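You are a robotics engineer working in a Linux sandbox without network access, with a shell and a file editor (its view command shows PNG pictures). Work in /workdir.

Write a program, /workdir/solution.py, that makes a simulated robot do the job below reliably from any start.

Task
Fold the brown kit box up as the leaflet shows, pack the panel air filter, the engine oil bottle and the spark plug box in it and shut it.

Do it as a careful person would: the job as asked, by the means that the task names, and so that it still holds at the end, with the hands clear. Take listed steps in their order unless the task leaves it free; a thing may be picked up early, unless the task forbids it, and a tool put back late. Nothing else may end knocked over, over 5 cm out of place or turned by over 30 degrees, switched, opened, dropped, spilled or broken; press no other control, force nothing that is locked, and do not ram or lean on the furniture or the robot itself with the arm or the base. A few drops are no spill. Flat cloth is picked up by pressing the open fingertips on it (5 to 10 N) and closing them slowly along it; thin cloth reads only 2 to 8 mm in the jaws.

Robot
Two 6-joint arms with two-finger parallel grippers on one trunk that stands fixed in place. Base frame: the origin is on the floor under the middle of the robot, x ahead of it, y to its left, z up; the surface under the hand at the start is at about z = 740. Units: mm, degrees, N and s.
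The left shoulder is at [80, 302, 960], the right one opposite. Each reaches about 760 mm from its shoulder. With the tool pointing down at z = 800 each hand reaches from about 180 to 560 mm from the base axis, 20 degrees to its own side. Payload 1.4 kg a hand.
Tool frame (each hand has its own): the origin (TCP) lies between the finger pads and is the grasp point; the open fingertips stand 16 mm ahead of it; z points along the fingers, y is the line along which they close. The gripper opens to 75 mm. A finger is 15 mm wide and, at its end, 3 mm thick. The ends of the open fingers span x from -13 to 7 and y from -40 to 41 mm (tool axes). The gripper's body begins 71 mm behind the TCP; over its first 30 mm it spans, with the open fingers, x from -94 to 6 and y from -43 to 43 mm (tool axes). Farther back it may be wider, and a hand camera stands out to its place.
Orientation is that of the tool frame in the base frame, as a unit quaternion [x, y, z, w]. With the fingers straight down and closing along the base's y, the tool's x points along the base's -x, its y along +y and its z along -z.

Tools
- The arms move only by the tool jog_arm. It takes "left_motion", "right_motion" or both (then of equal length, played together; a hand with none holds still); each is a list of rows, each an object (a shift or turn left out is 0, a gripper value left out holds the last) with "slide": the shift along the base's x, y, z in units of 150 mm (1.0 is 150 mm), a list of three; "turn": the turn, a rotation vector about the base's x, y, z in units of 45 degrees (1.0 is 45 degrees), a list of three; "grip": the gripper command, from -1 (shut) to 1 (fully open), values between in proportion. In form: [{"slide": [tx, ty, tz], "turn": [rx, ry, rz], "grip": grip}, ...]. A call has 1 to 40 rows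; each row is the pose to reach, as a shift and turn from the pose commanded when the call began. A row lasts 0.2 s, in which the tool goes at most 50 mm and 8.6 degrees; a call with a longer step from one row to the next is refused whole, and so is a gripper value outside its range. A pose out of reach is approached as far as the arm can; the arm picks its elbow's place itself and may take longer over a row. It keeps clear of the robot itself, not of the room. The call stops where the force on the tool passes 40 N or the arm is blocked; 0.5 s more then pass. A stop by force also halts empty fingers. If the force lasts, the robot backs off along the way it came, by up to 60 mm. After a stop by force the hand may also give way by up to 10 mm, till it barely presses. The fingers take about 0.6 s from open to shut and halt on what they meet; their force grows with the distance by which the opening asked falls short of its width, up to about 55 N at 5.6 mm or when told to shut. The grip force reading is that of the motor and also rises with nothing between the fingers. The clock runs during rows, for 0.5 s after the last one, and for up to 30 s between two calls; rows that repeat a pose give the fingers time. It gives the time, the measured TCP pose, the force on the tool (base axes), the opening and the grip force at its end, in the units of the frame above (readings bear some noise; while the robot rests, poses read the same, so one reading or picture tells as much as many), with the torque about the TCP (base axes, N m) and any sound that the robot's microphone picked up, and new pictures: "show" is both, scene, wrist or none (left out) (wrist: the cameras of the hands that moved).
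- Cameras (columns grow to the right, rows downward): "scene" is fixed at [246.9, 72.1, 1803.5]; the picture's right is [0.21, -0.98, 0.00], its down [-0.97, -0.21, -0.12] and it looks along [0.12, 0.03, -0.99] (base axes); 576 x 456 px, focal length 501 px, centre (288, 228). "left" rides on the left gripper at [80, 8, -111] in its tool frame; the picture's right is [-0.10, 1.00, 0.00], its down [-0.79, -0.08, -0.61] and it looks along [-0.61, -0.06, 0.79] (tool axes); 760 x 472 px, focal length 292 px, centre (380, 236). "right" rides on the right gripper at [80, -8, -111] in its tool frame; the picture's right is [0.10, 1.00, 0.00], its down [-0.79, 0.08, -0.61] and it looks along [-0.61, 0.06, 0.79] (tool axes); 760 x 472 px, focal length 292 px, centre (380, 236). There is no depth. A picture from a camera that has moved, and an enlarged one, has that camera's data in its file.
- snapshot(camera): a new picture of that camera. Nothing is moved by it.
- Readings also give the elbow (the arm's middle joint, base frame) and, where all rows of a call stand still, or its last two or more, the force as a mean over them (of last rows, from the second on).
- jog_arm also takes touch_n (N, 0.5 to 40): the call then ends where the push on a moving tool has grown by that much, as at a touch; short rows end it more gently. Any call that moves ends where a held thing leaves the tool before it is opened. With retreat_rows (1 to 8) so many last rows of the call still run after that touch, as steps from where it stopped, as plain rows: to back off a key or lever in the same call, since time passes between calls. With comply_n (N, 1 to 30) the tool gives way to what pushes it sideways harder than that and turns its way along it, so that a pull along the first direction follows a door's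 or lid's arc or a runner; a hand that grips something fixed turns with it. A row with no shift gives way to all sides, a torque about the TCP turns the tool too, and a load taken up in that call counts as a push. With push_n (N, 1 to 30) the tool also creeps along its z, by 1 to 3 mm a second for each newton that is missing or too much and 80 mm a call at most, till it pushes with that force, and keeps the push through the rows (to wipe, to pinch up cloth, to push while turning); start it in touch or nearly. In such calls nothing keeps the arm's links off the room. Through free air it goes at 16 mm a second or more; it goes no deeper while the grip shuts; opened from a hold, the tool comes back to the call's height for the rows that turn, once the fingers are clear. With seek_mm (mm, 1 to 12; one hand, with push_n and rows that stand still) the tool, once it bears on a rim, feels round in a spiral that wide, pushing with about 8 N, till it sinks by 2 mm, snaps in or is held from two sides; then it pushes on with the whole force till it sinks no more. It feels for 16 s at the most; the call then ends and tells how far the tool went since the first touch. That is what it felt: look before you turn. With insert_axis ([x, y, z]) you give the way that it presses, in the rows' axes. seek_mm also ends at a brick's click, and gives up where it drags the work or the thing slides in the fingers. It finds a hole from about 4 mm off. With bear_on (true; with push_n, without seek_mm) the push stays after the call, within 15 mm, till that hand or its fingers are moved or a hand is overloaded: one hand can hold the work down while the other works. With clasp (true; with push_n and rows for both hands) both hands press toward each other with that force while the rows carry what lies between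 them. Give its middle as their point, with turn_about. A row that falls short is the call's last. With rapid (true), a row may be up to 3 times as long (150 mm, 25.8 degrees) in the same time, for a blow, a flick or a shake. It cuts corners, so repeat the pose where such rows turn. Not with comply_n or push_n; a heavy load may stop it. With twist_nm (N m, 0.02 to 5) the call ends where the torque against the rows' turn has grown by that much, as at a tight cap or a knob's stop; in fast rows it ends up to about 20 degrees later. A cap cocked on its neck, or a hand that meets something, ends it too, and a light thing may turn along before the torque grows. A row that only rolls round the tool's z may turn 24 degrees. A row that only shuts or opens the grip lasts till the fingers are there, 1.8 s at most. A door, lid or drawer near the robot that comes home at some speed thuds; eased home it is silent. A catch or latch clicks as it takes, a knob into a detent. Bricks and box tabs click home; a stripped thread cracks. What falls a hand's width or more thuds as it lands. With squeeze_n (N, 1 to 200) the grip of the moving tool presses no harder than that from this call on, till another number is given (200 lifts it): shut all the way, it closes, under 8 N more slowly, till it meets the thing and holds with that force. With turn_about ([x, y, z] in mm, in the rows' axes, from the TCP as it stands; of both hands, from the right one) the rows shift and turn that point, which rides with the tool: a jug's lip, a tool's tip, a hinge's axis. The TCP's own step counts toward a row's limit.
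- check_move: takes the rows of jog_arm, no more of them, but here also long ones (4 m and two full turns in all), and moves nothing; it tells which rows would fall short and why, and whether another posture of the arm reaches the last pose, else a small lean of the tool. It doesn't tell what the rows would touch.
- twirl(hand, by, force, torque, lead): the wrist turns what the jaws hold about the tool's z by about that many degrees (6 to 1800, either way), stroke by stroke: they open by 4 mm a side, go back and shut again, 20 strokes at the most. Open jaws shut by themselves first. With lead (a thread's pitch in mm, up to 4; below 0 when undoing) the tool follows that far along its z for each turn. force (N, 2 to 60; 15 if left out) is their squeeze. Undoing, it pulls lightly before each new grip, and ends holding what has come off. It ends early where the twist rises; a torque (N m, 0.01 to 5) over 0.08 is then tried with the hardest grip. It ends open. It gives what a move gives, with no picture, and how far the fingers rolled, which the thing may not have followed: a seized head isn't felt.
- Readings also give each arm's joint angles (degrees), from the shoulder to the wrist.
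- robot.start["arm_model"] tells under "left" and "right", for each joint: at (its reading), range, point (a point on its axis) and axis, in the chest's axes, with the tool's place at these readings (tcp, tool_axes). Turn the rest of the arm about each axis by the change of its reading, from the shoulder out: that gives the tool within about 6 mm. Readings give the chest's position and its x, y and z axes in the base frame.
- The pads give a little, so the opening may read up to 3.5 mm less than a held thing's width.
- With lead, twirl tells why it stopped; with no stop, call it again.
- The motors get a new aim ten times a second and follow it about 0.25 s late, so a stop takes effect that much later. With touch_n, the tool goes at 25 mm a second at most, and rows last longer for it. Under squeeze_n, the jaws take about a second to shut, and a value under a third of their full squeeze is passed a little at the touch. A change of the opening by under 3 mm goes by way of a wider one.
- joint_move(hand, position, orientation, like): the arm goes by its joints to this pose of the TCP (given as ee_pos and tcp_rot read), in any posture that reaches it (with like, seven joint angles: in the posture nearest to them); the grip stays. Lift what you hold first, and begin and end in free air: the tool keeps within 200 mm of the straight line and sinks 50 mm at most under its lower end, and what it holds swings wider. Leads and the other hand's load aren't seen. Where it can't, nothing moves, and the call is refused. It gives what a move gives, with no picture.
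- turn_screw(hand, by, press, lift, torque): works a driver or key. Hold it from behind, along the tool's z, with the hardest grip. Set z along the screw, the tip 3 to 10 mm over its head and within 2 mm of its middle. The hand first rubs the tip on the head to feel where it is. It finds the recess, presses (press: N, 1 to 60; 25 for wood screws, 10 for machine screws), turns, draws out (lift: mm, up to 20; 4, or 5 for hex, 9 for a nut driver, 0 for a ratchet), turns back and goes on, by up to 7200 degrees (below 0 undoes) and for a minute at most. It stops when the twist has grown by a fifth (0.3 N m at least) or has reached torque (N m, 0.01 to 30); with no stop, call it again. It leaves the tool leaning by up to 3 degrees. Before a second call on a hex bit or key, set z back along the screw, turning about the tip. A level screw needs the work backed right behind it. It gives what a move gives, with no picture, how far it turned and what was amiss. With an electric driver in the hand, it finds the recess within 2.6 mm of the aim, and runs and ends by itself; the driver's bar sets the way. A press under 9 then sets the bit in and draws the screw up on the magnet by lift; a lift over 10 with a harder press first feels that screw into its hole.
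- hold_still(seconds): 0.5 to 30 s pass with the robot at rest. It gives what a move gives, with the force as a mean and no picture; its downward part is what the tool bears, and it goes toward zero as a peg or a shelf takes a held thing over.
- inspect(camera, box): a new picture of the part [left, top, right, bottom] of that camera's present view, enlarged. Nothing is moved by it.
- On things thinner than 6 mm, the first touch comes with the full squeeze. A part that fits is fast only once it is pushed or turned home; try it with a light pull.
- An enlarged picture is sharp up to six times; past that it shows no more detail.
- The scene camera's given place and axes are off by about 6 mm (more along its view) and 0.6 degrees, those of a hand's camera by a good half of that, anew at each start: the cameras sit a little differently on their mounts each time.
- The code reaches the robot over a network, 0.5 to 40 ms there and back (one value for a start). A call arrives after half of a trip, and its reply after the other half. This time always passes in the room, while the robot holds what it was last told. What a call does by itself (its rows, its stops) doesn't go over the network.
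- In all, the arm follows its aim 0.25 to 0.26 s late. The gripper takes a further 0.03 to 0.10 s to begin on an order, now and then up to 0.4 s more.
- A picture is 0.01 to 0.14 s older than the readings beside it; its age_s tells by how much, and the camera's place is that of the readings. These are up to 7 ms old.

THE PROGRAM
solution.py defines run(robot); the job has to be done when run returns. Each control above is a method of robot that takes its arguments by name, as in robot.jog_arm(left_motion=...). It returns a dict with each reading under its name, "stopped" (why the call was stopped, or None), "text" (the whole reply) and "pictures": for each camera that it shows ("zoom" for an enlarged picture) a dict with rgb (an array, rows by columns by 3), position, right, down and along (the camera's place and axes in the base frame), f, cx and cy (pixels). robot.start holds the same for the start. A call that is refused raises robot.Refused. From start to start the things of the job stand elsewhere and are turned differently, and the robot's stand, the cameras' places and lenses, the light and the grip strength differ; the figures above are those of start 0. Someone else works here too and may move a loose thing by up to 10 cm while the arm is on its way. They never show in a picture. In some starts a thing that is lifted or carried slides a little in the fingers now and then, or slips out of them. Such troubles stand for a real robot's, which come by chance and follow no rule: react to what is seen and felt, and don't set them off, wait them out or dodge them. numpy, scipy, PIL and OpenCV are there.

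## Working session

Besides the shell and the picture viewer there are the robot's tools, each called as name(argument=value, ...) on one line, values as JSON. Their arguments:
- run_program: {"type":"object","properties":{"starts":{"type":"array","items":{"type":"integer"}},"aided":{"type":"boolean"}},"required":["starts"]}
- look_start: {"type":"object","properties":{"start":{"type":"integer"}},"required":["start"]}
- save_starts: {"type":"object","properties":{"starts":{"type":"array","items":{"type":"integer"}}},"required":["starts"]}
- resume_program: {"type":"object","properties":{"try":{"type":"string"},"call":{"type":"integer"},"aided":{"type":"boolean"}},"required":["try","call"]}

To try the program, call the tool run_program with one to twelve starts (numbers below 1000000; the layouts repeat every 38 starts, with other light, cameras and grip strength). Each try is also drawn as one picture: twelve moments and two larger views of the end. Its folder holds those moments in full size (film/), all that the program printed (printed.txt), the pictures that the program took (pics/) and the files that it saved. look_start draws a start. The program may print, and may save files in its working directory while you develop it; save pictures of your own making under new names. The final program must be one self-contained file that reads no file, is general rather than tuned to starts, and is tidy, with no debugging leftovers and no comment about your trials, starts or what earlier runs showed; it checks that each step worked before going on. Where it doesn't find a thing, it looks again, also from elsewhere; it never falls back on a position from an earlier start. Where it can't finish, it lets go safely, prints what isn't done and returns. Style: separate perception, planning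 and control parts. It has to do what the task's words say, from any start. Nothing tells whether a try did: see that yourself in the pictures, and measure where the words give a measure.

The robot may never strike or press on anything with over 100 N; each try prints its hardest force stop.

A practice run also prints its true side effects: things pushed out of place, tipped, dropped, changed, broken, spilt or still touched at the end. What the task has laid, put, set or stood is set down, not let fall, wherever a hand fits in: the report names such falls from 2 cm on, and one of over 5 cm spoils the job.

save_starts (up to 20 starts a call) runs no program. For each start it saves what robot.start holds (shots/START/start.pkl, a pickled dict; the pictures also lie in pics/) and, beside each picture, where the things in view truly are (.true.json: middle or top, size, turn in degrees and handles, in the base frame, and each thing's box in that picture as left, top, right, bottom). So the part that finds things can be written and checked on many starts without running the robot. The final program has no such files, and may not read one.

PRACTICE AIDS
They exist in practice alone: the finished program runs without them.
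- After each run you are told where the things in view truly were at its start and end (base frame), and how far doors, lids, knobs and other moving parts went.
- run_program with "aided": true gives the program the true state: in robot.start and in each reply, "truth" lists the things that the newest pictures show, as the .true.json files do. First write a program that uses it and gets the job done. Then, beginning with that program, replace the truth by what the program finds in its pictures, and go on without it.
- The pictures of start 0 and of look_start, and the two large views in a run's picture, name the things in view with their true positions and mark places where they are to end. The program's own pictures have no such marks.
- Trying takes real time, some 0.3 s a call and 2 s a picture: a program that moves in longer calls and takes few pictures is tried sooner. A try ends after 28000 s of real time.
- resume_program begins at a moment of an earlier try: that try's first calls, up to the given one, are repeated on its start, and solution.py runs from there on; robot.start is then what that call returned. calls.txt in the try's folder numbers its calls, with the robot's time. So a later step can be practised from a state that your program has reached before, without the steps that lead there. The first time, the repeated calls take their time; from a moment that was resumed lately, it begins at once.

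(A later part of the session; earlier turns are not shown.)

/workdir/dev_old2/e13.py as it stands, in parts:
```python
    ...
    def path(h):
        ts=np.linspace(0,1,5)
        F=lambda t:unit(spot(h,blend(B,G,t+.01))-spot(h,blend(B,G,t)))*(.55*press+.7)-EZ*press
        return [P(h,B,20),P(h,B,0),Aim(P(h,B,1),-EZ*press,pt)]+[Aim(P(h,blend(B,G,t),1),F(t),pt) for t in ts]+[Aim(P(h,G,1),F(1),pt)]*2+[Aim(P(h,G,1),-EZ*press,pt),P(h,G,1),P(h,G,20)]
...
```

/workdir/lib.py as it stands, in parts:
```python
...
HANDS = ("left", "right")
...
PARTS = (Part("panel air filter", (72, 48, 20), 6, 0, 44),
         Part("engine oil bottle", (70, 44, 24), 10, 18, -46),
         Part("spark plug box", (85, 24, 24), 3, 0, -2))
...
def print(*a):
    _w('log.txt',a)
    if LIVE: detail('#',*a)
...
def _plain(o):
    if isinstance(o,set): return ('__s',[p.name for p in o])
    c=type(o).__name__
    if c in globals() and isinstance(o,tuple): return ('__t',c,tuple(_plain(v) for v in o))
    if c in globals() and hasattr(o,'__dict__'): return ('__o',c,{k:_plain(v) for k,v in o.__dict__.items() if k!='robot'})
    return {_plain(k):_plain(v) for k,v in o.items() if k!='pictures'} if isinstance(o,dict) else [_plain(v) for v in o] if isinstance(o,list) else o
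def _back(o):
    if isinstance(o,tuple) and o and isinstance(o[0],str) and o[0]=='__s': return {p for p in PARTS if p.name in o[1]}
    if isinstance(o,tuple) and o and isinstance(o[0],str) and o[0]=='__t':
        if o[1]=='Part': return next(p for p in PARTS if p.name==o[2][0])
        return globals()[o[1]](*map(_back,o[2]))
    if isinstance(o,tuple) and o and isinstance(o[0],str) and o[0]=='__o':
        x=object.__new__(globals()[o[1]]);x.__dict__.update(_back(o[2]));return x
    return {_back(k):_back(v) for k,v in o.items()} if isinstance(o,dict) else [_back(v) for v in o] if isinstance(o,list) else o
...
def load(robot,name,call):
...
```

```bash
cd /workdir && python3 - <<'E'
s=open('dev/harness.py').read()
s=s.replace("if isinstance(o,set): return ('__s',[p.name for p in o])","if isinstance(o,set): return ('__s',[getattr(p,'name',p) for p in o])\n    if isinstance(o,collections.Counter): return o")
s=s.replace("return {p for p in PARTS if p.name in o[1]}","return {p for p in PARTS if p.name in o[1]}|{h for h in HANDS if h in o[1]}\n    if isinstance(o,collections.Counter): return o")
open('dev/harness.py','w').write(s)
E
./mk 'USE_TRUTH=False'; python3 - <<'E'
import sys;sys.path.insert(0,'/workdir')
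import lib,builtins
W=lib.load(None,'099_start15',291);W.locked.add('left');W.slides=lib.collections.Counter(W.slides);X=lib._back(lib.pickle.loads(lib.pickle.dumps(lib._plain(W))));builtins.print(X.locked,type(X.slides))
E
grep -H -E 'Trying' runs/0[789]*/log.txt | grep -E 'pack|aside' | sed 's/runs.//;s/.log.txt:Trying to//' | cut -c1-150 | tail -30; grep -h NOTE runs/09*/log.txt | cut -d' ' -f4-7 | sort | uniq -c | sort -rn | head; cat dev/fake.py | head -50
```

```text
{'left'} <class 'collections.Counter'>
075_start25 move the engine oil bottle aside: the engine oil bottle isn't under the hand
076_start25 move the panel air filter aside: stopped (left hand): the force on the tool passed its limit at 40 N (the readings are from after the stop
076_start25 move the panel air filter aside: stopped (left hand): the arm was blocked; the commanded pose is now the measured one
076_start25 move the panel air filter aside: stopped (left hand): the force on the tool passed its limit at 40 N (the readings are from after the stop
076_start9 move the panel air filter aside: the panel air filter has moved
079_start13 move the engine oil bottle aside: the fingers missed the engine oil bottle
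079_start18 move the engine oil bottle aside: the fingers missed the engine oil bottle
079_start18 move the engine oil bottle aside: the engine oil bottle has moved
079_start18 move the engine oil bottle aside: the engine oil bottle has moved
079_start18 move the engine oil bottle aside: the engine oil bottle has moved
079_start18 move the engine oil bottle aside: the engine oil bottle has moved
079_start18 move the engine oil bottle aside: the engine oil bottle has moved
079_start25 move the engine oil bottle aside: the engine oil bottle has moved
079_start4 move the engine oil bottle aside: the engine oil bottle has moved
087_start18 pack the spark plug box: stopped in row 9 (left hand): the held thing left the tool; the commanded pose is now the measured one
090_start1 pack the panel air filter: the panel air filter has moved
090_start1 pack the panel air filter: stopped in row 9 (left hand): the held thing left the tool; the commanded pose is now the measured one
090_start1 pack the engine oil bottle: stopped in row 2 (right hand): the held thing left the tool; the commanded pose is now the measured one
090_start11 move the spark plug box aside: the spark plug box isn't under the hand
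090_start11 pack the spark plug box: stopped in row 2 (left hand): the held thing left the tool; the commanded pose is now the measured one
090_start4 pack the engine oil bottle: the fingers missed the engine oil bottle
090_start8 move the spark plug box aside: the fingers missed the spark plug box
098_start15 pack the spark plug box: the spark plug box isn't under the hand
098_start15 pack the spark plug box: the spark plug box isn't under the hand
098_start15 pack the spark plug box: the spark plug box isn't under the hand
098_start15 pack the spark plug box: the spark plug box isn't under the hand
098_start15 pack the spark plug box: the spark plug box isn't under the hand
098_start15 pack the spark plug box: the spark plug box isn't under the hand
098_start16 pack the engine oil bottle: stopped in row 4 (right hand): the held thing left the tool; the commanded pose is now the measured one
098_start17 pack the spark plug box: the spark plug box has moved
     48 heard click, click
     18 left hand out of
      5 right hand out of
import sys;sys.path.insert(0,'/workdir');sys.path.insert(0,'/workdir/tmp')
import lib as S,builtins
from lib import *
import p1
class Fake:
    class Refused(Exception): pass
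    def __init__(s,n):
        s.start=pickle.load(open(f'/workdir/shots/{n}/start.pkl','rb'));s.t=0;s.seen=set();s.op={h:75 for h in HANDS};s.C=dict(REST);s.start.update(s.reply());s.width=2.2
    def reply(s):
        r={'stopped':None,'clock':s.t}
        for h in HANDS: r.update({h+'_ee_pos':s.C[h][:3,3],h+'_tcp_rot':Rotation.from_matrix(s.C[h][:3,:3]).as_quat(),h+'_wrist_force':[0,0,0],h+'_ft_torque':[0,0,0],h+'_opening':max(s.op[h],getattr(s,'width',2)*(getattr(s,'pinched',{}).get(h,0))),h+'_grip_force':0})
        return r
    def check(s,h,T):
        c=apply(T,HAND_CORNERS);pl=np.hypot((c[:,0]-150).clip(0),(abs(c[:,2]-830)-45).clip(0)).min();m=joint_margin(h,T);n=Spy.W.robot.st['n']
        if (m<5 or pl<20) and (n,h) not in s.seen: s.seen.add((n,h));builtins.print('!',n+1,h,'margin',round(m),'plate',round(pl),inverse(h,T),[f'{f.name}:{f.line[:50]}' for f in traceback.extract_stack() if 'arms.' in f.line][-1])
    def jog_arm(s,**k):
        s.pinched={h:h+'_motion' in k and 'squeeze_n' in k and traceback.extract_stack()[-5].name not in ('rest',) and 'rest' not in [f.name for f in traceback.extract_stack()] for h in HANDS}
        for h in HANDS:
            C=P=s.C[h]
            for row in k.get(h+'_motion',[]):
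                T=pose(rotvec(np.array(row.get('turn',[0,0,0]))*np.pi/4)@C[:3,:3],C[:3,3]+150*np.array(row.get('slide',[0,0,0])));g=apart(P,T);P=T
                assert g[0]<50 and g[1]<8.6,('step',g);s.check(h,T)
                if 'grip' in row: s.op[h]=(row['grip']+1)*37.5
            s.C[h]=P
        s.t+=.5+.2*len(k.get('left_motion') or k['right_motion']);return s.reply()
    def joint_move(s,hand,position,orientation,like):
        W=Spy.W;T=pose(Rotation.from_quat(orientation).as_matrix(),position);a,b=inverse(hand,s.C[hand]),inverse(hand,T);home=apart(T,REST[hand])[0]<30
        folds={**W.folds,**(s.step.folds if home else {})};M=W.arms.model
        for t in np.linspace(0,1,9) if '-c' in sys.argv else ():
            o=other(hand);c=clearances({hand:(M[hand].tool(a+t*(b-a)),s.op[hand]),o:(M[o].tool(inverse(o,s.C[o])),s.op[o])},W.box,folds,near=10)
            c=' '.join(re.findall(hand[0]+r':[^:]*\)|ARMS.*',c))
            if c: builtins.print('  swing',Spy.W.robot.st['n']+1,'home' if home else 'out',t,c)
        s.C[hand]=T;s.check(hand,T);s.t+=1.8;return s.reply()
    def hold_still(s,seconds): s.t+=seconds;return s.reply()
S.SQ=(20,30,40)
n=int(([a for a in sys.argv[1:] if a.isdigit()]+[26])[0])
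f=Fake(n);W=World(Spy(f));w=p1.world(n);W.box,W.parts,W.table,W.bench=w.box,w.parts,w.table,w.bench
World.snapshot=lambda s,h:None
S.find_part=lambda pic,part:W.parts[part]
exec(open('/workdir/dev/fake_extra.py').read())
while step:=S._next(W):
    builtins.print(W.robot.st['n'],round(f.t),step.name);f.step=step
    f.width=W.parts[step.arguments[0]].size[1] if step.skill in(park_part,pack_part) else 2.2
    if step.skill==park_part: pl=plan_parking(W.arms.model,W.parts[step.arguments[0]],taken_cells(W,step.arguments[0]))
    step.skill(W,*step.arguments);W.arms.rest();W.folds.update(step.folds)
    if step.skill==park_part: W.parts[step.arguments[0]]=W.parts[step.arguments[0]]._replace(pose=pl[3])
    if step.skill==pack_part: del W.parts[step.arguments[0]]
builtins.print('dry ok',W.robot.st['n'],round(f.t),'s')
```

run_program(starts=[15,6,66,67,68,31,32,71,72,35,36,63], aided=true)

```text
start 15: the program ran to its end; ended at 696 s after 504 calls; force stops 2, the hardest at 45 N; side effects: none; picture: runs/100_start15/film.png
truly, at the start (base frame, mm): brown kit box middle [469.0, -19.0, 741.0], turned -164.0 degrees; panel air filter middle [485.0, 219.0, 750.0], turned -152.0 degrees; brown kit box inside top [470.0, -23.0, 743.0], turned -164.0 degrees; engine oil bottle middle [410.0, -314.0, 752.0], turned 89.0 degrees; spark plug box middle [561.0, 361.0, 752.0], turned -83.0 degrees; brown kit box right inner wall middle [289.0, -69.0, 741.0], turned to 0.0 degrees (shut 90.0, open 0.0); brown kit box right wall top middle [319.0, -61.0, 741.0], turned to 0.0 degrees (shut 90.0, open 0.0); brown kit box right outer wall middle [351.0, -52.0, 741.0], turned to -0.0 degrees (shut 90.0, open 0.0); brown kit box right back ear middle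 [380.0, -134.0, 741.0], turned to 0.0 degrees (shut 90.0, open 0.0); brown kit box right front ear middle [333.0, 33.0, 741.0], turned to -0.0 degrees (shut 90.0, open 0.0); brown kit box front wall middle [445.0, 66.0, 741.0], turned to 0.0 degrees (shut 90.0, open 0.0); brown kit box right lid wing middle [416.0, -216.0, 741.0], turned to 0.0 degrees (shut 90.0, open 0.0); brown kit box left front ear middle [557.0, 96.0, 741.0], turned to -0.0 degrees (shut 90.0, open 0.0); brown kit box back wall middle [492.0, -104.0, 741.0], turned to -0.0 degrees (shut 90.0, open 0.0); brown kit box lid middle [516.0, -187.0, 741.0], turned to -0.0 degrees (shut 90.0, open 0.0); brown kit box left outer wall middle [586.0, 14.0, 741.0], turned to -0.0 degrees (shut 90.0, open 0.0)
truly, at the end (base frame, mm): brown kit box middle [428.0, -4.0, 741.0], turned -88.0 degrees; panel air filter middle [429.0, 43.0, 753.0], turned 180.0 degrees; brown kit box inside top [432.0, -4.0, 743.0], turned -88.0 degrees; engine oil bottle middle [433.0, -56.0, 755.0], turned 5.0 degrees; spark plug box middle [427.0, -7.0, 755.0], turned 2.0 degrees; brown kit box right front ear middle [396.0, -95.0, 771.0], turned to 89.5 degrees (shut 90.0, open 0.0); brown kit box right wall top middle [431.0, -94.0, 799.0], turned to 92.6 degrees (shut 90.0, open 0.0); brown kit box left wall top middle [425.0, 86.0, 799.0], turned to 93.4 degrees (shut 90.0, open 0.0); brown kit box left front ear middle [390.0, 85.0, 771.0], turned to 89.5 degrees (shut 90.0, open 0.0); brown kit box right outer wall middle [432.0, -98.0, 771.0], turned to 89.5 degrees (shut 90.0, open 0.0); brown kit box left outer wall middle [425.0, 89.0, 771.0], turned to 89.5 degrees (shut 90.0, open 0.0); brown kit box right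 inner wall middle [431.0, -91.0, 771.0], turned to 86.7 degrees (shut 90.0, open 0.0); brown kit box left inner wall middle [425.0, 82.0, 771.0], turned to 85.9 degrees (shut 90.0, open 0.0); brown kit box right lid wing middle [435.0, -86.0, 776.0], turned to 88.9 degrees (shut 90.0, open 0.0); brown kit box left lid wing middle [429.0, 78.0, 776.0], turned to 88.9 degrees (shut 90.0, open 0.0); brown kit box right back ear middle [465.0, -93.0, 770.0], turned to 89.5 degrees (shut 90.0, open 0.0)
truly, parts that move: brown kit box right inner wall turns from 90 (shut) to 0 (open) degrees: 0 at the start, 0 to 110.1 on the way, 86.7 at the end; brown kit box right wall top turns from 90 (shut) to 0 (open) degrees: 0 at the start, 0 to 98.3 on the way, 92.6 at the end; brown kit box right outer wall turns from 90 (shut) to 0 (open) degrees: -0 at the start, -0 to 90.7 on the way, 89.5 at the end; brown kit box right back ear turns from 90 (shut) to 0 (open) degrees: 0 at the start, -6.6 to 171.6 on the way, 89.5 at the end; brown kit box right front ear turns from 90 (shut) to 0 (open) degrees: -0 at the start, -18.2 to 172 on the way, 89.5 at the end; brown kit box front wall turns from 90 (shut) to 0 (open) degrees: 0 at the start, 0 to 142.8 on the way, 84.9 at the end; brown kit box right lid wing turns from 90 (shut) to 0 (open) degrees: 0 at the start, 0 to 98.1 on the way, 88.9 at the end; brown kit box left front ear turns from 90 (shut) to 0 (open) degrees: -0 at the start, -18.2 to 172 on the way, 89.5 at the end

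start 6: the program ran to its end; ended at 680 s after 485 calls; force stops 0; side effects: none; picture: runs/100_start6/film.png
truly, at the start (base frame, mm): brown kit box middle [499.0, -140.0, 741.0], turned 5.0 degrees; panel air filter middle [565.0, 255.0, 750.0], turned -141.0 degrees; brown kit box inside top [499.0, -137.0, 743.0], turned 5.0 degrees; engine oil bottle middle [361.0, -422.0, 752.0], turned -137.0 degrees; spark plug box middle [465.0, 367.0, 752.0], turned 167.0 degrees; brown kit box left lid wing middle [381.0, 26.0, 741.0], turned to 0.0 degrees (shut 90.0, open 0.0); brown kit box left inner wall middle [313.0, -156.0, 741.0], turned to -0.0 degrees (shut 90.0, open 0.0); brown kit box left wall top middle [345.0, -154.0, 741.0], turned to -0.0 degrees (shut 90.0, open 0.0); brown kit box left outer wall middle [377.0, -151.0, 741.0], turned to -0.0 degrees (shut 90.0, open 0.0); brown kit box tuck flap middle [477.0, 116.0, 741.0], turned to -0.0 degrees (shut 90.0, open 0.0); brown kit box left back ear middle [376.0, -64.0, 741.0], turned to 0.0 degrees (shut 90.0, open 0.0); brown kit box left front ear middle [391.0, -237.0, 741.0], turned to -0.0 degrees (shut 90.0, open 0.0); brown kit box lid middle [484.0, 33.0, 741.0], turned to -0.0 degrees (shut 90.0, open 0.0); brown kit box back wall middle [491.0, -53.0, 741.0], turned to -0.0 degrees (shut 90.0, open 0.0); brown kit box front wall middle [506.0, -228.0, 741.0], turned to 0.0 degrees (shut 90.0, open 0.0); brown kit box right lid wing middle [587.0, 43.0, 741.0], turned to 0.0 degrees (shut 90.0, open 0.0)
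truly, at the end (base frame, mm): brown kit box middle [426.0, 2.0, 741.0], turned -88.0 degrees; panel air filter middle [423.0, 50.0, 753.0], turned -179.0 degrees; brown kit box inside top [430.0, 2.0, 743.0], turned -88.0 degrees; engine oil bottle middle [430.0, -46.0, 755.0], turned -176.0 degrees; spark plug box middle [427.0, 2.0, 755.0], turned -178.0 degrees; brown kit box left wall top middle [423.0, 92.0, 800.0], turned to 82.4 degrees (shut 90.0, open 0.0); brown kit box left front ear middle [387.0, 91.0, 772.0], turned to 89.5 degrees (shut 90.0, open 0.0); brown kit box right front ear middle [393.0, -90.0, 772.0], turned to 89.5 degrees (shut 90.0, open 0.0); brown kit box right wall top middle [429.0, -88.0, 800.0], turned to 90.4 degrees (shut 90.0, open 0.0); brown kit box left outer wall middle [423.0, 95.0, 771.0], turned to 89.5 degrees (shut 90.0, open 0.0); brown kit box left inner wall middle [423.0, 88.0, 772.0], turned to 96.9 degrees (shut 90.0, open 0.0); brown kit box left lid wing middle [426.0, 84.0, 776.0], turned to 88.9 degrees (shut 90.0, open 0.0); brown kit box right outer wall middle [429.0, -92.0, 771.0], turned to 89.5 degrees (shut 90.0, open 0.0); brown kit box right inner wall middle [429.0, -85.0, 771.0], turned to 88.9 degrees (shut 90.0, open 0.0); brown kit box right lid wing middle [432.0, -81.0, 776.0], turned to 88.9 degrees (shut 90.0, open 0.0); brown kit box right back ear middle [463.0, -87.0, 770.0], turned to 89.5 degrees (shut 90.0, open 0.0)
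truly, parts that move: brown kit box left lid wing turns from 90 (shut) to 0 (open) degrees: 0 at the start, 0 to 92.9 on the way, 88.9 at the end; brown kit box left inner wall turns from 90 (shut) to 0 (open) degrees: -0 at the start, -0 to 111.1 on the way, 96.9 at the end; brown kit box left wall top turns from 90 (shut) to 0 (open) degrees: -0 at the start, -0 to 83.5 on the way, 82.4 at the end; brown kit box left outer wall turns from 90 (shut) to 0 (open) degrees: -0 at the start, -0 to 90.7 on the way, 89.5 at the end; brown kit box tuck flap turns from 90 (shut) to 0 (open) degrees: -0 at the start, -1.3 to 108 on the way, 85 at the end; brown kit box left back ear turns from 90 (shut) to 0 (open) degrees: 0 at the start, -3.5 to 167.8 on the way, 89.5 at the end; brown kit box left front ear turns from 90 (shut) to 0 (open) degrees: -0 at the start, -8.7 to 172 on the way, 89.5 at the end; brown kit box lid turns from 90 (shut) to 0 (open) degrees: -0 at the start, -26.4 to 94.1 on the way, 94 at the end

start 66: the program ran to its end; ended at 659 s after 468 calls; force stops 0; side effects: none; picture: runs/100_start66/film.png
truly, at the start (base frame, mm): brown kit box middle [467.0, 11.0, 741.0], turned 131.0 degrees; panel air filter middle [673.0, 252.0, 750.0], turned -147.0 degrees; brown kit box inside top [464.0, 9.0, 743.0], turned 131.0 degrees; engine oil bottle middle [499.0, -359.0, 752.0], turned 148.0 degrees; spark plug box middle [403.0, 401.0, 752.0], turned -110.0 degrees; brown kit box right inner wall middle [344.0, 152.0, 741.0], turned to 0.0 degrees (shut 90.0, open 0.0); brown kit box right wall top middle [365.0, 128.0, 741.0], turned to 0.0 degrees (shut 90.0, open 0.0); brown kit box right lid wing middle [267.0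, -27.0, 741.0], turned to 0.0 degrees (shut 90.0, open 0.0); brown kit box tuck flap middle [274.0, -158.0, 741.0], turned to -0.0 degrees (shut 90.0, open 0.0); brown kit box right front ear middle [456.0, 156.0, 741.0], turned to -0.0 degrees (shut 90.0, open 0.0); brown kit box right outer wall middle [386.0, 104.0, 741.0], turned to -0.0 degrees (shut 90.0, open 0.0); brown kit box lid middle [336.0, -104.0, 741.0], turned to -0.0 degrees (shut 90.0, open 0.0); brown kit box right back ear middle [325.0, 41.0, 741.0], turned to 0.0 degrees (shut 90.0, open 0.0); brown kit box back wall middle [401.0, -47.0, 741.0], turned to -0.0 degrees (shut 90.0, open 0.0); brown kit box left lid wing middle [403.0, -182.0, 741.0], turned to 0.0 degrees (shut 90.0, open 0.0); brown kit box front wall middle [533.0, 69.0, 741.0], turned to 0.0 degrees (shut 90.0, open 0.0)
truly, at the end (base frame, mm): spark plug box middle [414.0, 0.0, 755.0], turned -179.0 degrees; brown kit box right wall top middle [417.0, -88.0, 799.0], turned to 92.6 degrees (shut 90.0, open 0.0); brown kit box left wall top middle [415.0, 92.0, 799.0], turned to 93.5 degrees (shut 90.0, open 0.0); brown kit box right front ear middle [382.0, -89.0, 771.0], turned to 89.5 degrees (shut 90.0, open 0.0); brown kit box right outer wall middle [417.0, -92.0, 771.0], turned to 89.5 degrees (shut 90.0, open 0.0); brown kit box left outer wall middle [415.0, 95.0, 771.0], turned to 89.5 degrees (shut 90.0, open 0.0); brown kit box left inner wall middle [415.0, 88.0, 771.0], turned to 85.8 degrees (shut 90.0, open 0.0); brown kit box right lid wing middle [422.0, -81.0, 776.0], turned to 88.9 degrees (shut 90.0, open 0.0)
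truly, parts that move: brown kit box right inner wall turns from 90 (shut) to 0 (open) degrees: 0 at the start, 0 to 110.4 on the way, 86.7 at the end; brown kit box right wall top turns from 90 (shut) to 0 (open) degrees: 0 at the start, 0 to 95.7 on the way, 92.6 at the end; brown kit box right lid wing turns from 90 (shut) to 0 (open) degrees: 0 at the start, -1.1 to 90.6 on the way, 88.9 at the end; brown kit box tuck flap turns from 90 (shut) to 0 (open) degrees: -0 at the start, -1.2 to 102.4 on the way, 83.4 at the end; brown kit box right front ear turns from 90 (shut) to 0 (open) degrees: -0 at the start, -17.6 to 172 on the way, 89.5 at the end; brown kit box right outer wall turns from 90 (shut) to 0 (open) degrees: -0 at the start, -1.5 to 90.7 on the way, 89.5 at the end; brown kit box lid turns from 90 (shut) to 0 (open) degrees: -0 at the start, -26.2 to 95.6 on the way, 95.5 at the end; brown kit box right back ear turns from 90 (shut) to 0 (open) degrees: 0 at the start, -8.1 to 170.4 on the way, 89.5 at the end

start 67: the program ran to its end; ended at 765 s after 548 calls; force stops 1, the hardest at 40 N; side effects: none; picture: runs/100_start67/film.png
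truly, at the start (base frame, mm): brown kit box middle [475.0, -73.0, 741.0], turned 50.0 degrees; panel air filter middle [337.0, 267.0, 750.0], turned -117.0 degrees; brown kit box inside top [472.0, -70.0, 743.0], turned 50.0 degrees; engine oil bottle middle [259.0, -371.0, 752.0], turned -69.0 degrees; spark plug box middle [505.0, 257.0, 752.0], turned 142.0 degrees; brown kit box left wall top middle [375.0, -191.0, 741.0], turned to 0.0 degrees (shut 90.0, open 0.0); brown kit box left inner wall middle [355.0, -215.0, 741.0], turned to 0.0 degrees (shut 90.0, open 0.0); brown kit box left outer wall middle [396.0, -166.0, 741.0], turned to -0.0 degrees (shut 90.0, open 0.0); brown kit box left back ear middle [334.0, -105.0, 741.0], turned to 0.0 degrees (shut 90.0, open 0.0); brown kit box left front ear middle [467.0, -217.0, 741.0], turned to -0.0 degrees (shut 90.0, open 0.0); brown kit box tuck flap middle [279.0, 94.0, 741.0], turned to -0.0 degrees (shut 90.0, open 0.0); brown kit box left lid wing middle [275.0, -38.0, 741.0], turned to 0.0 degrees (shut 90.0, open 0.0); brown kit box back wall middle [408.0, -16.0, 741.0], turned to -0.0 degrees (shut 90.0, open 0.0); brown kit box lid middle [342.0, 40.0, 741.0], turned to -0.0 degrees (shut 90.0, open 0.0); brown kit box right lid wing middle [408.0, 120.0, 741.0], turned to 0.0 degrees (shut 90.0, open 0.0); brown kit box front wall middle [542.0, -129.0, 741.0], turned to 0.0 degrees (shut 90.0, open 0.0)
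truly, at the end (base frame, mm): brown kit box middle [422.0, -2.0, 741.0], turned -88.0 degrees; spark plug box middle [422.0, -1.0, 755.0], turned -178.0 degrees; brown kit box right front ear middle [390.0, -93.0, 772.0], turned to 89.5 degrees (shut 90.0, open 0.0); brown kit box right wall top middle [426.0, -92.0, 799.0], turned to 92.3 degrees (shut 90.0, open 0.0); brown kit box left wall top middle [418.0, 88.0, 799.0], turned to 91.8 degrees (shut 90.0, open 0.0); brown kit box right outer wall middle [426.0, -95.0, 771.0], turned to 89.5 degrees (shut 90.0, open 0.0); brown kit box left outer wall middle [418.0, 92.0, 771.0], turned to 89.5 degrees (shut 90.0, open 0.0); brown kit box right inner wall middle [425.0, -88.0, 771.0], turned to 87.0 degrees (shut 90.0, open 0.0); brown kit box right lid wing middle [429.0, -84.0, 776.0], turned to 88.9 degrees (shut 90.0, open 0.0); brown kit box left inner wall middle [418.0, 85.0, 771.0], turned to 87.5 degrees (shut 90.0, open 0.0); brown kit box left lid wing middle [422.0, 81.0, 776.0], turned to 88.9 degrees (shut 90.0, open 0.0)
truly, parts that move: brown kit box left wall top turns from 90 (shut) to 0 (open) degrees: 0 at the start, 0 to 93.5 on the way, 91.8 at the end; brown kit box left inner wall turns from 90 (shut) to 0 (open) degrees: 0 at the start, -0.1 to 108.1 on the way, 87.5 at the end; brown kit box left outer wall turns from 90 (shut) to 0 (open) degrees: -0 at the start, -0 to 90.8 on the way, 89.5 at the end; brown kit box left back ear turns from 90 (shut) to 0 (open) degrees: 0 at the start, -4.7 to 170.5 on the way, 89.5 at the end; brown kit box left front ear turns from 90 (shut) to 0 (open) degrees: -0 at the start, -14.9 to 172 on the way, 89.5 at the end; brown kit box tuck flap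 turns from 90 (shut) to 0 (open) degrees: -0 at the start, -1.4 to 106 on the way, 84.4 at the end; brown kit box left lid wing turns from 90 (shut) to 0 (open) degrees: 0 at the start, 0 to 89.8 on the way, 88.9 at the end; brown kit box back wall turns from 90 (shut) to 0 (open) degrees: -0 at the start, -0 to 139.7 on the way, 87.7 at the end

start 68: the program ran to its end; ended at 759 s after 545 calls; force stops 0; side effects: none; picture: runs/100_start68/film.png
truly, at the start (base frame, mm): brown kit box middle [407.0, -93.0, 741.0], turned -50.0 degrees; panel air filter middle [305.0, 193.0, 750.0], turned 75.0 degrees; brown kit box inside top [410.0, -90.0, 743.0], turned -50.0 degrees; engine oil bottle middle [309.0, -330.0, 752.0], turned 83.0 degrees; spark plug box middle [447.0, 293.0, 752.0], turned -134.0 degrees; brown kit box left inner wall middle [288.0, 51.0, 741.0], turned to 0.0 degrees (shut 90.0, open 0.0); brown kit box left wall top middle [308.0, 27.0, 741.0], turned to 0.0 degrees (shut 90.0, open 0.0); brown kit box left back ear middle [400.0, 52.0, 741.0], turned to 0.0 degrees (shut 90.0, open 0.0); brown kit box left outer wall middle [329.0, 2.0, 741.0], turned to -0.0 degrees (shut 90.0, open 0.0); brown kit box front wall middle [340.0, -149.0, 741.0], turned to 0.0 degrees (shut 90.0, open 0.0); brown kit box left lid wing middle [477.0, 99.0, 741.0], turned to 0.0 degrees (shut 90.0, open 0.0); brown kit box left front ear middle [266.0, -59.0, 741.0], turned to -0.0 degrees (shut 90.0, open 0.0); brown kit box right front ear middle [414.0, -237.0, 741.0], turned to -0.0 degrees (shut 90.0, open 0.0); brown kit box back wall middle [475.0, -36.0, 741.0], turned to -0.0 degrees (shut 90.0, open 0.0); brown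 kit box lid middle [542.0, 19.0, 741.0], turned to -0.0 degrees (shut 90.0, open 0.0); brown kit box right outer wall middle [485.0, -187.0, 741.0], turned to -0.0 degrees (shut 90.0, open 0.0)
truly, at the end (base frame, mm): brown kit box middle [425.0, -2.0, 741.0], turned -89.0 degrees; panel air filter middle [428.0, 44.0, 753.0], turned -180.0 degrees; brown kit box inside top [429.0, -2.0, 743.0], turned -89.0 degrees; engine oil bottle middle [427.0, -53.0, 755.0], turned -175.0 degrees; spark plug box middle [426.0, -5.0, 755.0], turned -178.0 degrees; brown kit box right front ear middle [391.0, -93.0, 772.0], turned to 89.5 degrees (shut 90.0, open 0.0); brown kit box right wall top middle [427.0, -92.0, 799.0], turned to 92.2 degrees (shut 90.0, open 0.0); brown kit box left wall top middle [422.0, 88.0, 799.0], turned to 91.4 degrees (shut 90.0, open 0.0); brown kit box left front ear middle [387.0, 87.0, 772.0], turned to 89.5 degrees (shut 90.0, open 0.0); brown kit box right outer wall middle [427.0, -96.0, 771.0], turned to 89.5 degrees (shut 90.0, open 0.0); brown kit box left outer wall middle [422.0, 91.0, 771.0], turned to 89.5 degrees (shut 90.0, open 0.0); brown kit box right inner wall middle [427.0, -89.0, 771.0], turned to 87.1 degrees (shut 90.0, open 0.0); brown kit box left inner wall middle [422.0, 84.0, 771.0], turned to 87.9 degrees (shut 90.0, open 0.0); brown kit box right lid wing middle [430.0, -84.0, 776.0], turned to 88.9 degrees (shut 90.0, open 0.0); brown kit box left lid wing middle [426.0, 80.0, 776.0], turned to 88.9 degrees (shut 90.0, open 0.0); brown kit box right back ear middle [461.0, -91.0, 770.0], turned to 89.5 degrees (shut 90.0, open 0.0)
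truly, parts that move: brown kit box left inner wall turns from 90 (shut) to 0 (open) degrees: 0 at the start, -0.1 to 110.2 on the way, 87.9 at the end; brown kit box left wall top turns from 90 (shut) to 0 (open) degrees: 0 at the start, 0 to 92.6 on the way, 91.4 at the end; brown kit box left back ear turns from 90 (shut) to 0 (open) degrees: 0 at the start, -3.7 to 170.6 on the way, 89.5 at the end; brown kit box left outer wall turns from 90 (shut) to 0 (open) degrees: -0 at the start, -0 to 90.8 on the way, 89.5 at the end; brown kit box front wall turns from 90 (shut) to 0 (open) degrees: 0 at the start, 0 to 141 on the way, 84.6 at the end; brown kit box left lid wing turns from 90 (shut) to 0 (open) degrees: 0 at the start, -0.7 to 94 on the way, 88.9 at the end; brown kit box left front ear turns from 90 (shut) to 0 (open) degrees: -0 at the start, -13 to 172 on the way, 89.5 at the end; brown kit box right front ear turns from 90 (shut) to 0 (open) degrees: -0 at the start, -13 to 172 on the way, 89.5 at the end

start 31: the program ran to its end; ended at 737 s after 546 calls; force stops 0; side effects: none; picture: runs/100_start31/film.png
truly, at the start (base frame, mm): brown kit box middle [382.0, 48.0, 741.0], turned -114.0 degrees; panel air filter middle [502.0, 385.0, 750.0], turned -24.0 degrees; brown kit box inside top [386.0, 46.0, 743.0], turned -114.0 degrees; engine oil bottle middle [481.0, -242.0, 752.0], turned -108.0 degrees; spark plug box middle [293.0, 289.0, 752.0], turned 144.0 degrees; brown kit box right front ear middle [255.0, -23.0, 741.0], turned to -0.0 degrees (shut 90.0, open 0.0); brown kit box right wall top middle [318.0, -94.0, 741.0], turned to 0.0 degrees (shut 90.0, open 0.0); brown kit box right outer wall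 middle [332.0, -64.0, 741.0], turned to -0.0 degrees (shut 90.0, open 0.0); brown kit box right inner wall middle [305.0, -123.0, 741.0], turned to 0.0 degrees (shut 90.0, open 0.0); brown kit box left front ear middle [350.0, 189.0, 741.0], turned to -0.0 degrees (shut 90.0, open 0.0); brown kit box front wall middle [302.0, 83.0, 741.0], turned to 0.0 degrees (shut 90.0, open 0.0); brown kit box right back ear middle [413.0, -94.0, 741.0], turned to 0.0 degrees (shut 90.0, open 0.0); brown kit box left wall top middle [445.0, 189.0, 741.0], turned to 0.0 degrees (shut 90.0, open 0.0); brown kit box left outer wall middle [432.0, 159.0, 741.0], turned to -0.0 degrees (shut 90.0, open 0.0); brown kit box left inner wall middle [458.0, 218.0, 741.0], turned to 0.0 degrees (shut 90.0, open 0.0); brown kit box back wall middle [462.0, 11.0, 741.0], turned to -0.0 degrees (shut 90.0, open 0.0)
truly, at the end (base frame, mm): brown kit box middle [424.0, 2.0, 741.0], turned -87.0 degrees; spark plug box middle [426.0, -1.0, 755.0], turned -177.0 degrees; brown kit box left wall top middle [420.0, 92.0, 799.0], turned to 92.9 degrees (shut 90.0, open 0.0); brown kit box right front ear middle [393.0, -90.0, 771.0], turned to 89.5 degrees (shut 90.0, open 0.0); brown kit box right wall top middle [428.0, -88.0, 799.0], turned to 92.4 degrees (shut 90.0, open 0.0); brown kit box left outer wall middle [420.0, 95.0, 771.0], turned to 89.5 degrees (shut 90.0, open 0.0); brown kit box right outer wall middle [429.0, -92.0, 771.0], turned to 89.5 degrees (shut 90.0, open 0.0); brown kit box left inner wall middle [421.0, 88.0, 771.0], turned to 86.4 degrees (shut 90.0, open 0.0); brown kit box right inner wall middle [428.0, -85.0, 771.0], turned to 87.0 degrees (shut 90.0, open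 0.0); brown kit box right lid wing middle [431.0, -80.0, 776.0], turned to 88.9 degrees (shut 90.0, open 0.0)
truly, parts that move: brown kit box right front ear turns from 90 (shut) to 0 (open) degrees: -0 at the start, -17.1 to 172 on the way, 89.5 at the end; brown kit box right wall top turns from 90 (shut) to 0 (open) degrees: 0 at the start, 0 to 93.8 on the way, 92.4 at the end; brown kit box right outer wall turns from 90 (shut) to 0 (open) degrees: -0 at the start, -0 to 90.7 on the way, 89.5 at the end; brown kit box right inner wall turns from 90 (shut) to 0 (open) degrees: 0 at the start, 0 to 111.5 on the way, 87 at the end; brown kit box left front ear turns from 90 (shut) to 0 (open) degrees: -0 at the start, -17.1 to 172 on the way, 89.5 at the end; brown kit box front wall turns from 90 (shut) to 0 (open) degrees: 0 at the start, 0 to 142.4 on the way, 84.8 at the end; brown kit box right back ear turns from 90 (shut) to 0 (open) degrees: 0 at the start, -6.4 to 170.1 on the way, 89.5 at the end; brown kit box left wall top turns from 90 (shut) to 0 (open) degrees: 0 at the start, 0 to 94.3 on the way, 92.9 at the end

start 32: the program ran to its end; ended at 710 s after 524 calls; force stops 1, the hardest at 42 N; side effects: none; picture: runs/100_start32/film.png
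truly, at the start (base frame, mm): brown kit box middle [388.0, -102.0, 741.0], turned 112.0 degrees; panel air filter middle [473.0, 212.0, 750.0], turned -146.0 degrees; brown kit box inside top [384.0, -104.0, 743.0], turned 112.0 degrees; engine oil bottle middle [374.0, -400.0, 752.0], turned -132.0 degrees; spark plug box middle [316.0, 186.0, 752.0], turned 89.0 degrees; brown kit box left back ear middle [351.0, -242.0, 741.0], turned to 0.0 degrees (shut 90.0, open 0.0); brown kit box back wall middle [306.0, -135.0, 741.0], turned to -0.0 degrees (shut 90.0, open 0.0); brown kit box left lid wing middle [263.0, -264.0, 741.0], turned to 0.0 degrees (shut 90.0, open 0.0); brown kit box left outer wall middle [433.0, -216.0, 741.0], turned to -0.0 degrees (shut 90.0, open 0.0); brown kit box lid middle [226.0, -167.0, 741.0], turned to -0.0 degrees (shut 90.0, open 0.0); brown kit box left wall top middle [445.0, -246.0, 741.0], turned to 0.0 degrees (shut 90.0, open 0.0); brown kit box left inner wall middle [457.0, -275.0, 741.0], turned to 0.0 degrees (shut 90.0, open 0.0); brown kit box right inner wall middle [318.0, 71.0, 741.0], turned to 0.0 degrees (shut 90.0, open 0.0); brown kit box right wall top middle [330.0, 42.0, 741.0], turned to 0.0 degrees (shut 90.0, open 0.0); brown kit box right outer wall middle [342.0, 12.0, 741.0], turned to -0.0 degrees (shut 90.0, open 0.0); brown kit box right back ear middle [264.0, -27.0, 741.0], turned to 0.0 degrees (shut 90.0, open 0.0)
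truly, at the end (base frame, mm): spark plug box middle [427.0, -6.0, 755.0], turned -179.0 degrees; brown kit box right front ear middle [391.0, -95.0, 771.0], turned to 89.5 degrees (shut 90.0, open 0.0); brown kit box right wall top middle [426.0, -95.0, 799.0], turned to 92.8 degrees (shut 90.0, open 0.0); brown kit box left wall top middle [424.0, 86.0, 799.0], turned to 93.5 degrees (shut 90.0, open 0.0); brown kit box right outer wall middle [426.0, -98.0, 771.0], turned to 89.5 degrees (shut 90.0, open 0.0); brown kit box left outer wall middle [424.0, 89.0, 771.0], turned to 89.5 degrees (shut 90.0, open 0.0); brown kit box right inner wall middle [426.0, -91.0, 771.0], turned to 86.5 degrees (shut 90.0, open 0.0); brown kit box right lid wing middle [429.0, -87.0, 776.0], turned to 88.9 degrees (shut 90.0, open 0.0); brown kit box left inner wall middle [424.0, 82.0, 771.0], turned to 85.8 degrees (shut 90.0, open 0.0)
truly, parts that move: brown kit box left back ear turns from 90 (shut) to 0 (open) degrees: 0 at the start, -3.6 to 170.9 on the way, 89.5 at the end; brown kit box back wall turns from 90 (shut) to 0 (open) degrees: -0 at the start, -0 to 140.1 on the way, 88.4 at the end; brown kit box left lid wing turns from 90 (shut) to 0 (open) degrees: 0 at the start, -0.1 to 90.7 on the way, 88.9 at the end; brown kit box left outer wall turns from 90 (shut) to 0 (open) degrees: -0 at the start, -0 to 90.8 on the way, 89.5 at the end; brown kit box lid turns from 90 (shut) to 0 (open) degrees: -0 at the start, -28.5 to 94 on the way, 93.9 at the end; brown kit box left wall top turns from 90 (shut) to 0 (open) degrees: 0 at the start, 0 to 97.6 on the way, 93.5 at the end; brown kit box left inner wall turns from 90 (shut) to 0 (open) degrees: 0 at the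 start, 0 to 111.3 on the way, 85.8 at the end; brown kit box right inner wall turns from 90 (shut) to 0 (open) degrees: 0 at the start, 0 to 111 on the way, 86.5 at the end

start 71: the program ran to its end; ended at 660 s after 472 calls; force stops 2, the hardest at 42 N; side effects: none; picture: runs/100_start71/film.png
truly, at the start (base frame, mm): brown kit box middle [459.0, -99.0, 741.0], turned 49.0 degrees; panel air filter middle [490.0, 309.0, 750.0], turned 64.0 degrees; brown kit box inside top [456.0, -96.0, 743.0], turned 49.0 degrees; engine oil bottle middle [573.0, -353.0, 752.0], turned 87.0 degrees; spark plug box middle [631.0, 279.0, 752.0], turned 126.0 degrees; brown kit box left back ear middle [317.0, -128.0, 741.0], turned to 0.0 degrees (shut 90.0, open 0.0); brown kit box left outer wall middle [378.0, -191.0, 741.0], turned to -0.0 degrees (shut 90.0, open 0.0); brown kit box left wall top middle [356.0, -215.0, 741.0], turned to 0.0 degrees (shut 90.0, open 0.0); brown kit box left lid wing middle [259.0, -60.0, 741.0], turned to 0.0 degrees (shut 90.0, open 0.0); brown kit box left inner wall middle [335.0, -239.0, 741.0], turned to 0.0 degrees (shut 90.0, open 0.0); brown kit box back wall middle [393.0, -40.0, 741.0], turned to -0.0 degrees (shut 90.0, open 0.0); brown kit box lid middle [328.0, 17.0, 741.0], turned to -0.0 degrees (shut 90.0, open 0.0); brown kit box left front ear middle [447.0, -243.0, 741.0], turned to -0.0 degrees (shut 90.0, open 0.0); brown kit box tuck flap middle [266.0, 71.0, 741.0], turned to -0.0 degrees (shut 90.0, open 0.0); brown kit box front wall middle [525.0, -156.0, 741.0], turned to 0.0 degrees (shut 90.0, open 0.0); brown kit box right back ear middle [470.0, 46.0, 741.0], turned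 to 0.0 degrees (shut 90.0, open 0.0)
truly, at the end (base frame, mm): brown kit box middle [431.0, -3.0, 741.0], turned -88.0 degrees; panel air filter middle [431.0, 44.0, 753.0], turned -1.0 degrees; brown kit box inside top [435.0, -3.0, 743.0], turned -88.0 degrees; engine oil bottle middle [431.0, -53.0, 755.0], turned 6.0 degrees; spark plug box middle [428.0, -4.0, 755.0], turned -178.0 degrees; brown kit box left wall top middle [429.0, 87.0, 799.0], turned to 93.6 degrees (shut 90.0, open 0.0); brown kit box left front ear middle [393.0, 86.0, 771.0], turned to 89.5 degrees (shut 90.0, open 0.0); brown kit box right front ear middle [399.0, -94.0, 771.0], turned to 89.5 degrees (shut 90.0, open 0.0); brown kit box right wall top middle [434.0, -93.0, 799.0], turned to 93.4 degrees (shut 90.0, open 0.0); brown kit box left outer wall middle [429.0, 90.0, 771.0], turned to 89.5 degrees (shut 90.0, open 0.0); brown kit box right outer wall middle [434.0, -97.0, 771.0], turned to 89.5 degrees (shut 90.0, open 0.0); brown kit box left inner wall middle [429.0, 83.0, 771.0], turned to 85.7 degrees (shut 90.0, open 0.0); brown kit box left lid wing middle [431.0, 79.0, 776.0], turned to 88.9 degrees (shut 90.0, open 0.0); brown kit box right inner wall middle [434.0, -89.0, 771.0], turned to 85.9 degrees (shut 90.0, open 0.0); brown kit box right lid wing middle [436.0, -85.0, 776.0], turned to 88.9 degrees (shut 90.0, open 0.0); brown kit box right back ear middle [468.0, -92.0, 770.0], turned to 89.5 degrees (shut 90.0, open 0.0)
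truly, parts that move: brown kit box left back ear turns from 90 (shut) to 0 (open) degrees: 0 at the start, -4.9 to 169.8 on the way, 89.5 at the end; brown kit box left outer wall turns from 90 (shut) to 0 (open) degrees: -0 at the start, -0 to 90.7 on the way, 89.5 at the end; brown kit box left wall top turns from 90 (shut) to 0 (open) degrees: 0 at the start, 0 to 95.6 on the way, 93.6 at the end; brown kit box left lid wing turns from 90 (shut) to 0 (open) degrees: 0 at the start, -0.5 to 91.2 on the way, 88.9 at the end; brown kit box left inner wall turns from 90 (shut) to 0 (open) degrees: 0 at the start, 0 to 110.9 on the way, 85.7 at the end; brown kit box back wall turns from 90 (shut) to 0 (open) degrees: -0 at the start, -0 to 139.3 on the way, 88.7 at the end; brown kit box lid turns from 90 (shut) to 0 (open) degrees: -0 at the start, -28.4 to 93.6 on the way, 93.6 at the end; brown kit box left front ear turns from 90 (shut) to 0 (open) degrees: -0 at the start, -16.9 to 172 on the way, 89.5 at the end

start 72: the program ran to its end; ended at 732 s after 534 calls; force stops 2, the hardest at 45 N; side effects: none; picture: runs/100_start72/film.png
truly, at the start (base frame, mm): brown kit box middle [484.0, 0.0, 741.0], turned 66.0 degrees; panel air filter middle [627.0, 360.0, 750.0], turned 10.0 degrees; brown kit box inside top [480.0, 1.0, 743.0], turned 66.0 degrees; engine oil bottle middle [409.0, -356.0, 752.0], turned -169.0 degrees; spark plug box middle [487.0, 278.0, 752.0], turned -60.0 degrees; brown kit box right lid wing middle [365.0, 165.0, 741.0], turned to 0.0 degrees (shut 90.0, open 0.0); brown kit box right back ear middle [451.0, 141.0, 741.0], turned to 0.0 degrees (shut 90.0, open 0.0); brown kit box lid middle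 [324.0, 70.0, 741.0], turned to -0.0 degrees (shut 90.0, open 0.0); brown kit box left lid wing middle [282.0, -24.0, 741.0], turned to 0.0 degrees (shut 90.0, open 0.0); brown kit box tuck flap middle [249.0, 103.0, 741.0], turned to -0.0 degrees (shut 90.0, open 0.0); brown kit box back wall middle [403.0, 35.0, 741.0], turned to -0.0 degrees (shut 90.0, open 0.0); brown kit box left back ear middle [358.0, -72.0, 741.0], turned to 0.0 degrees (shut 90.0, open 0.0); brown kit box right outer wall middle [533.0, 112.0, 741.0], turned to -0.0 degrees (shut 90.0, open 0.0); brown kit box right wall top middle [546.0, 141.0, 741.0], turned to 0.0 degrees (shut 90.0, open 0.0); brown kit box right inner wall middle [559.0, 171.0, 741.0], turned to 0.0 degrees (shut 90.0, open 0.0); brown kit box left wall top middle [422.0, -142.0, 741.0], turned to 0.0 degrees (shut 90.0, open 0.0)
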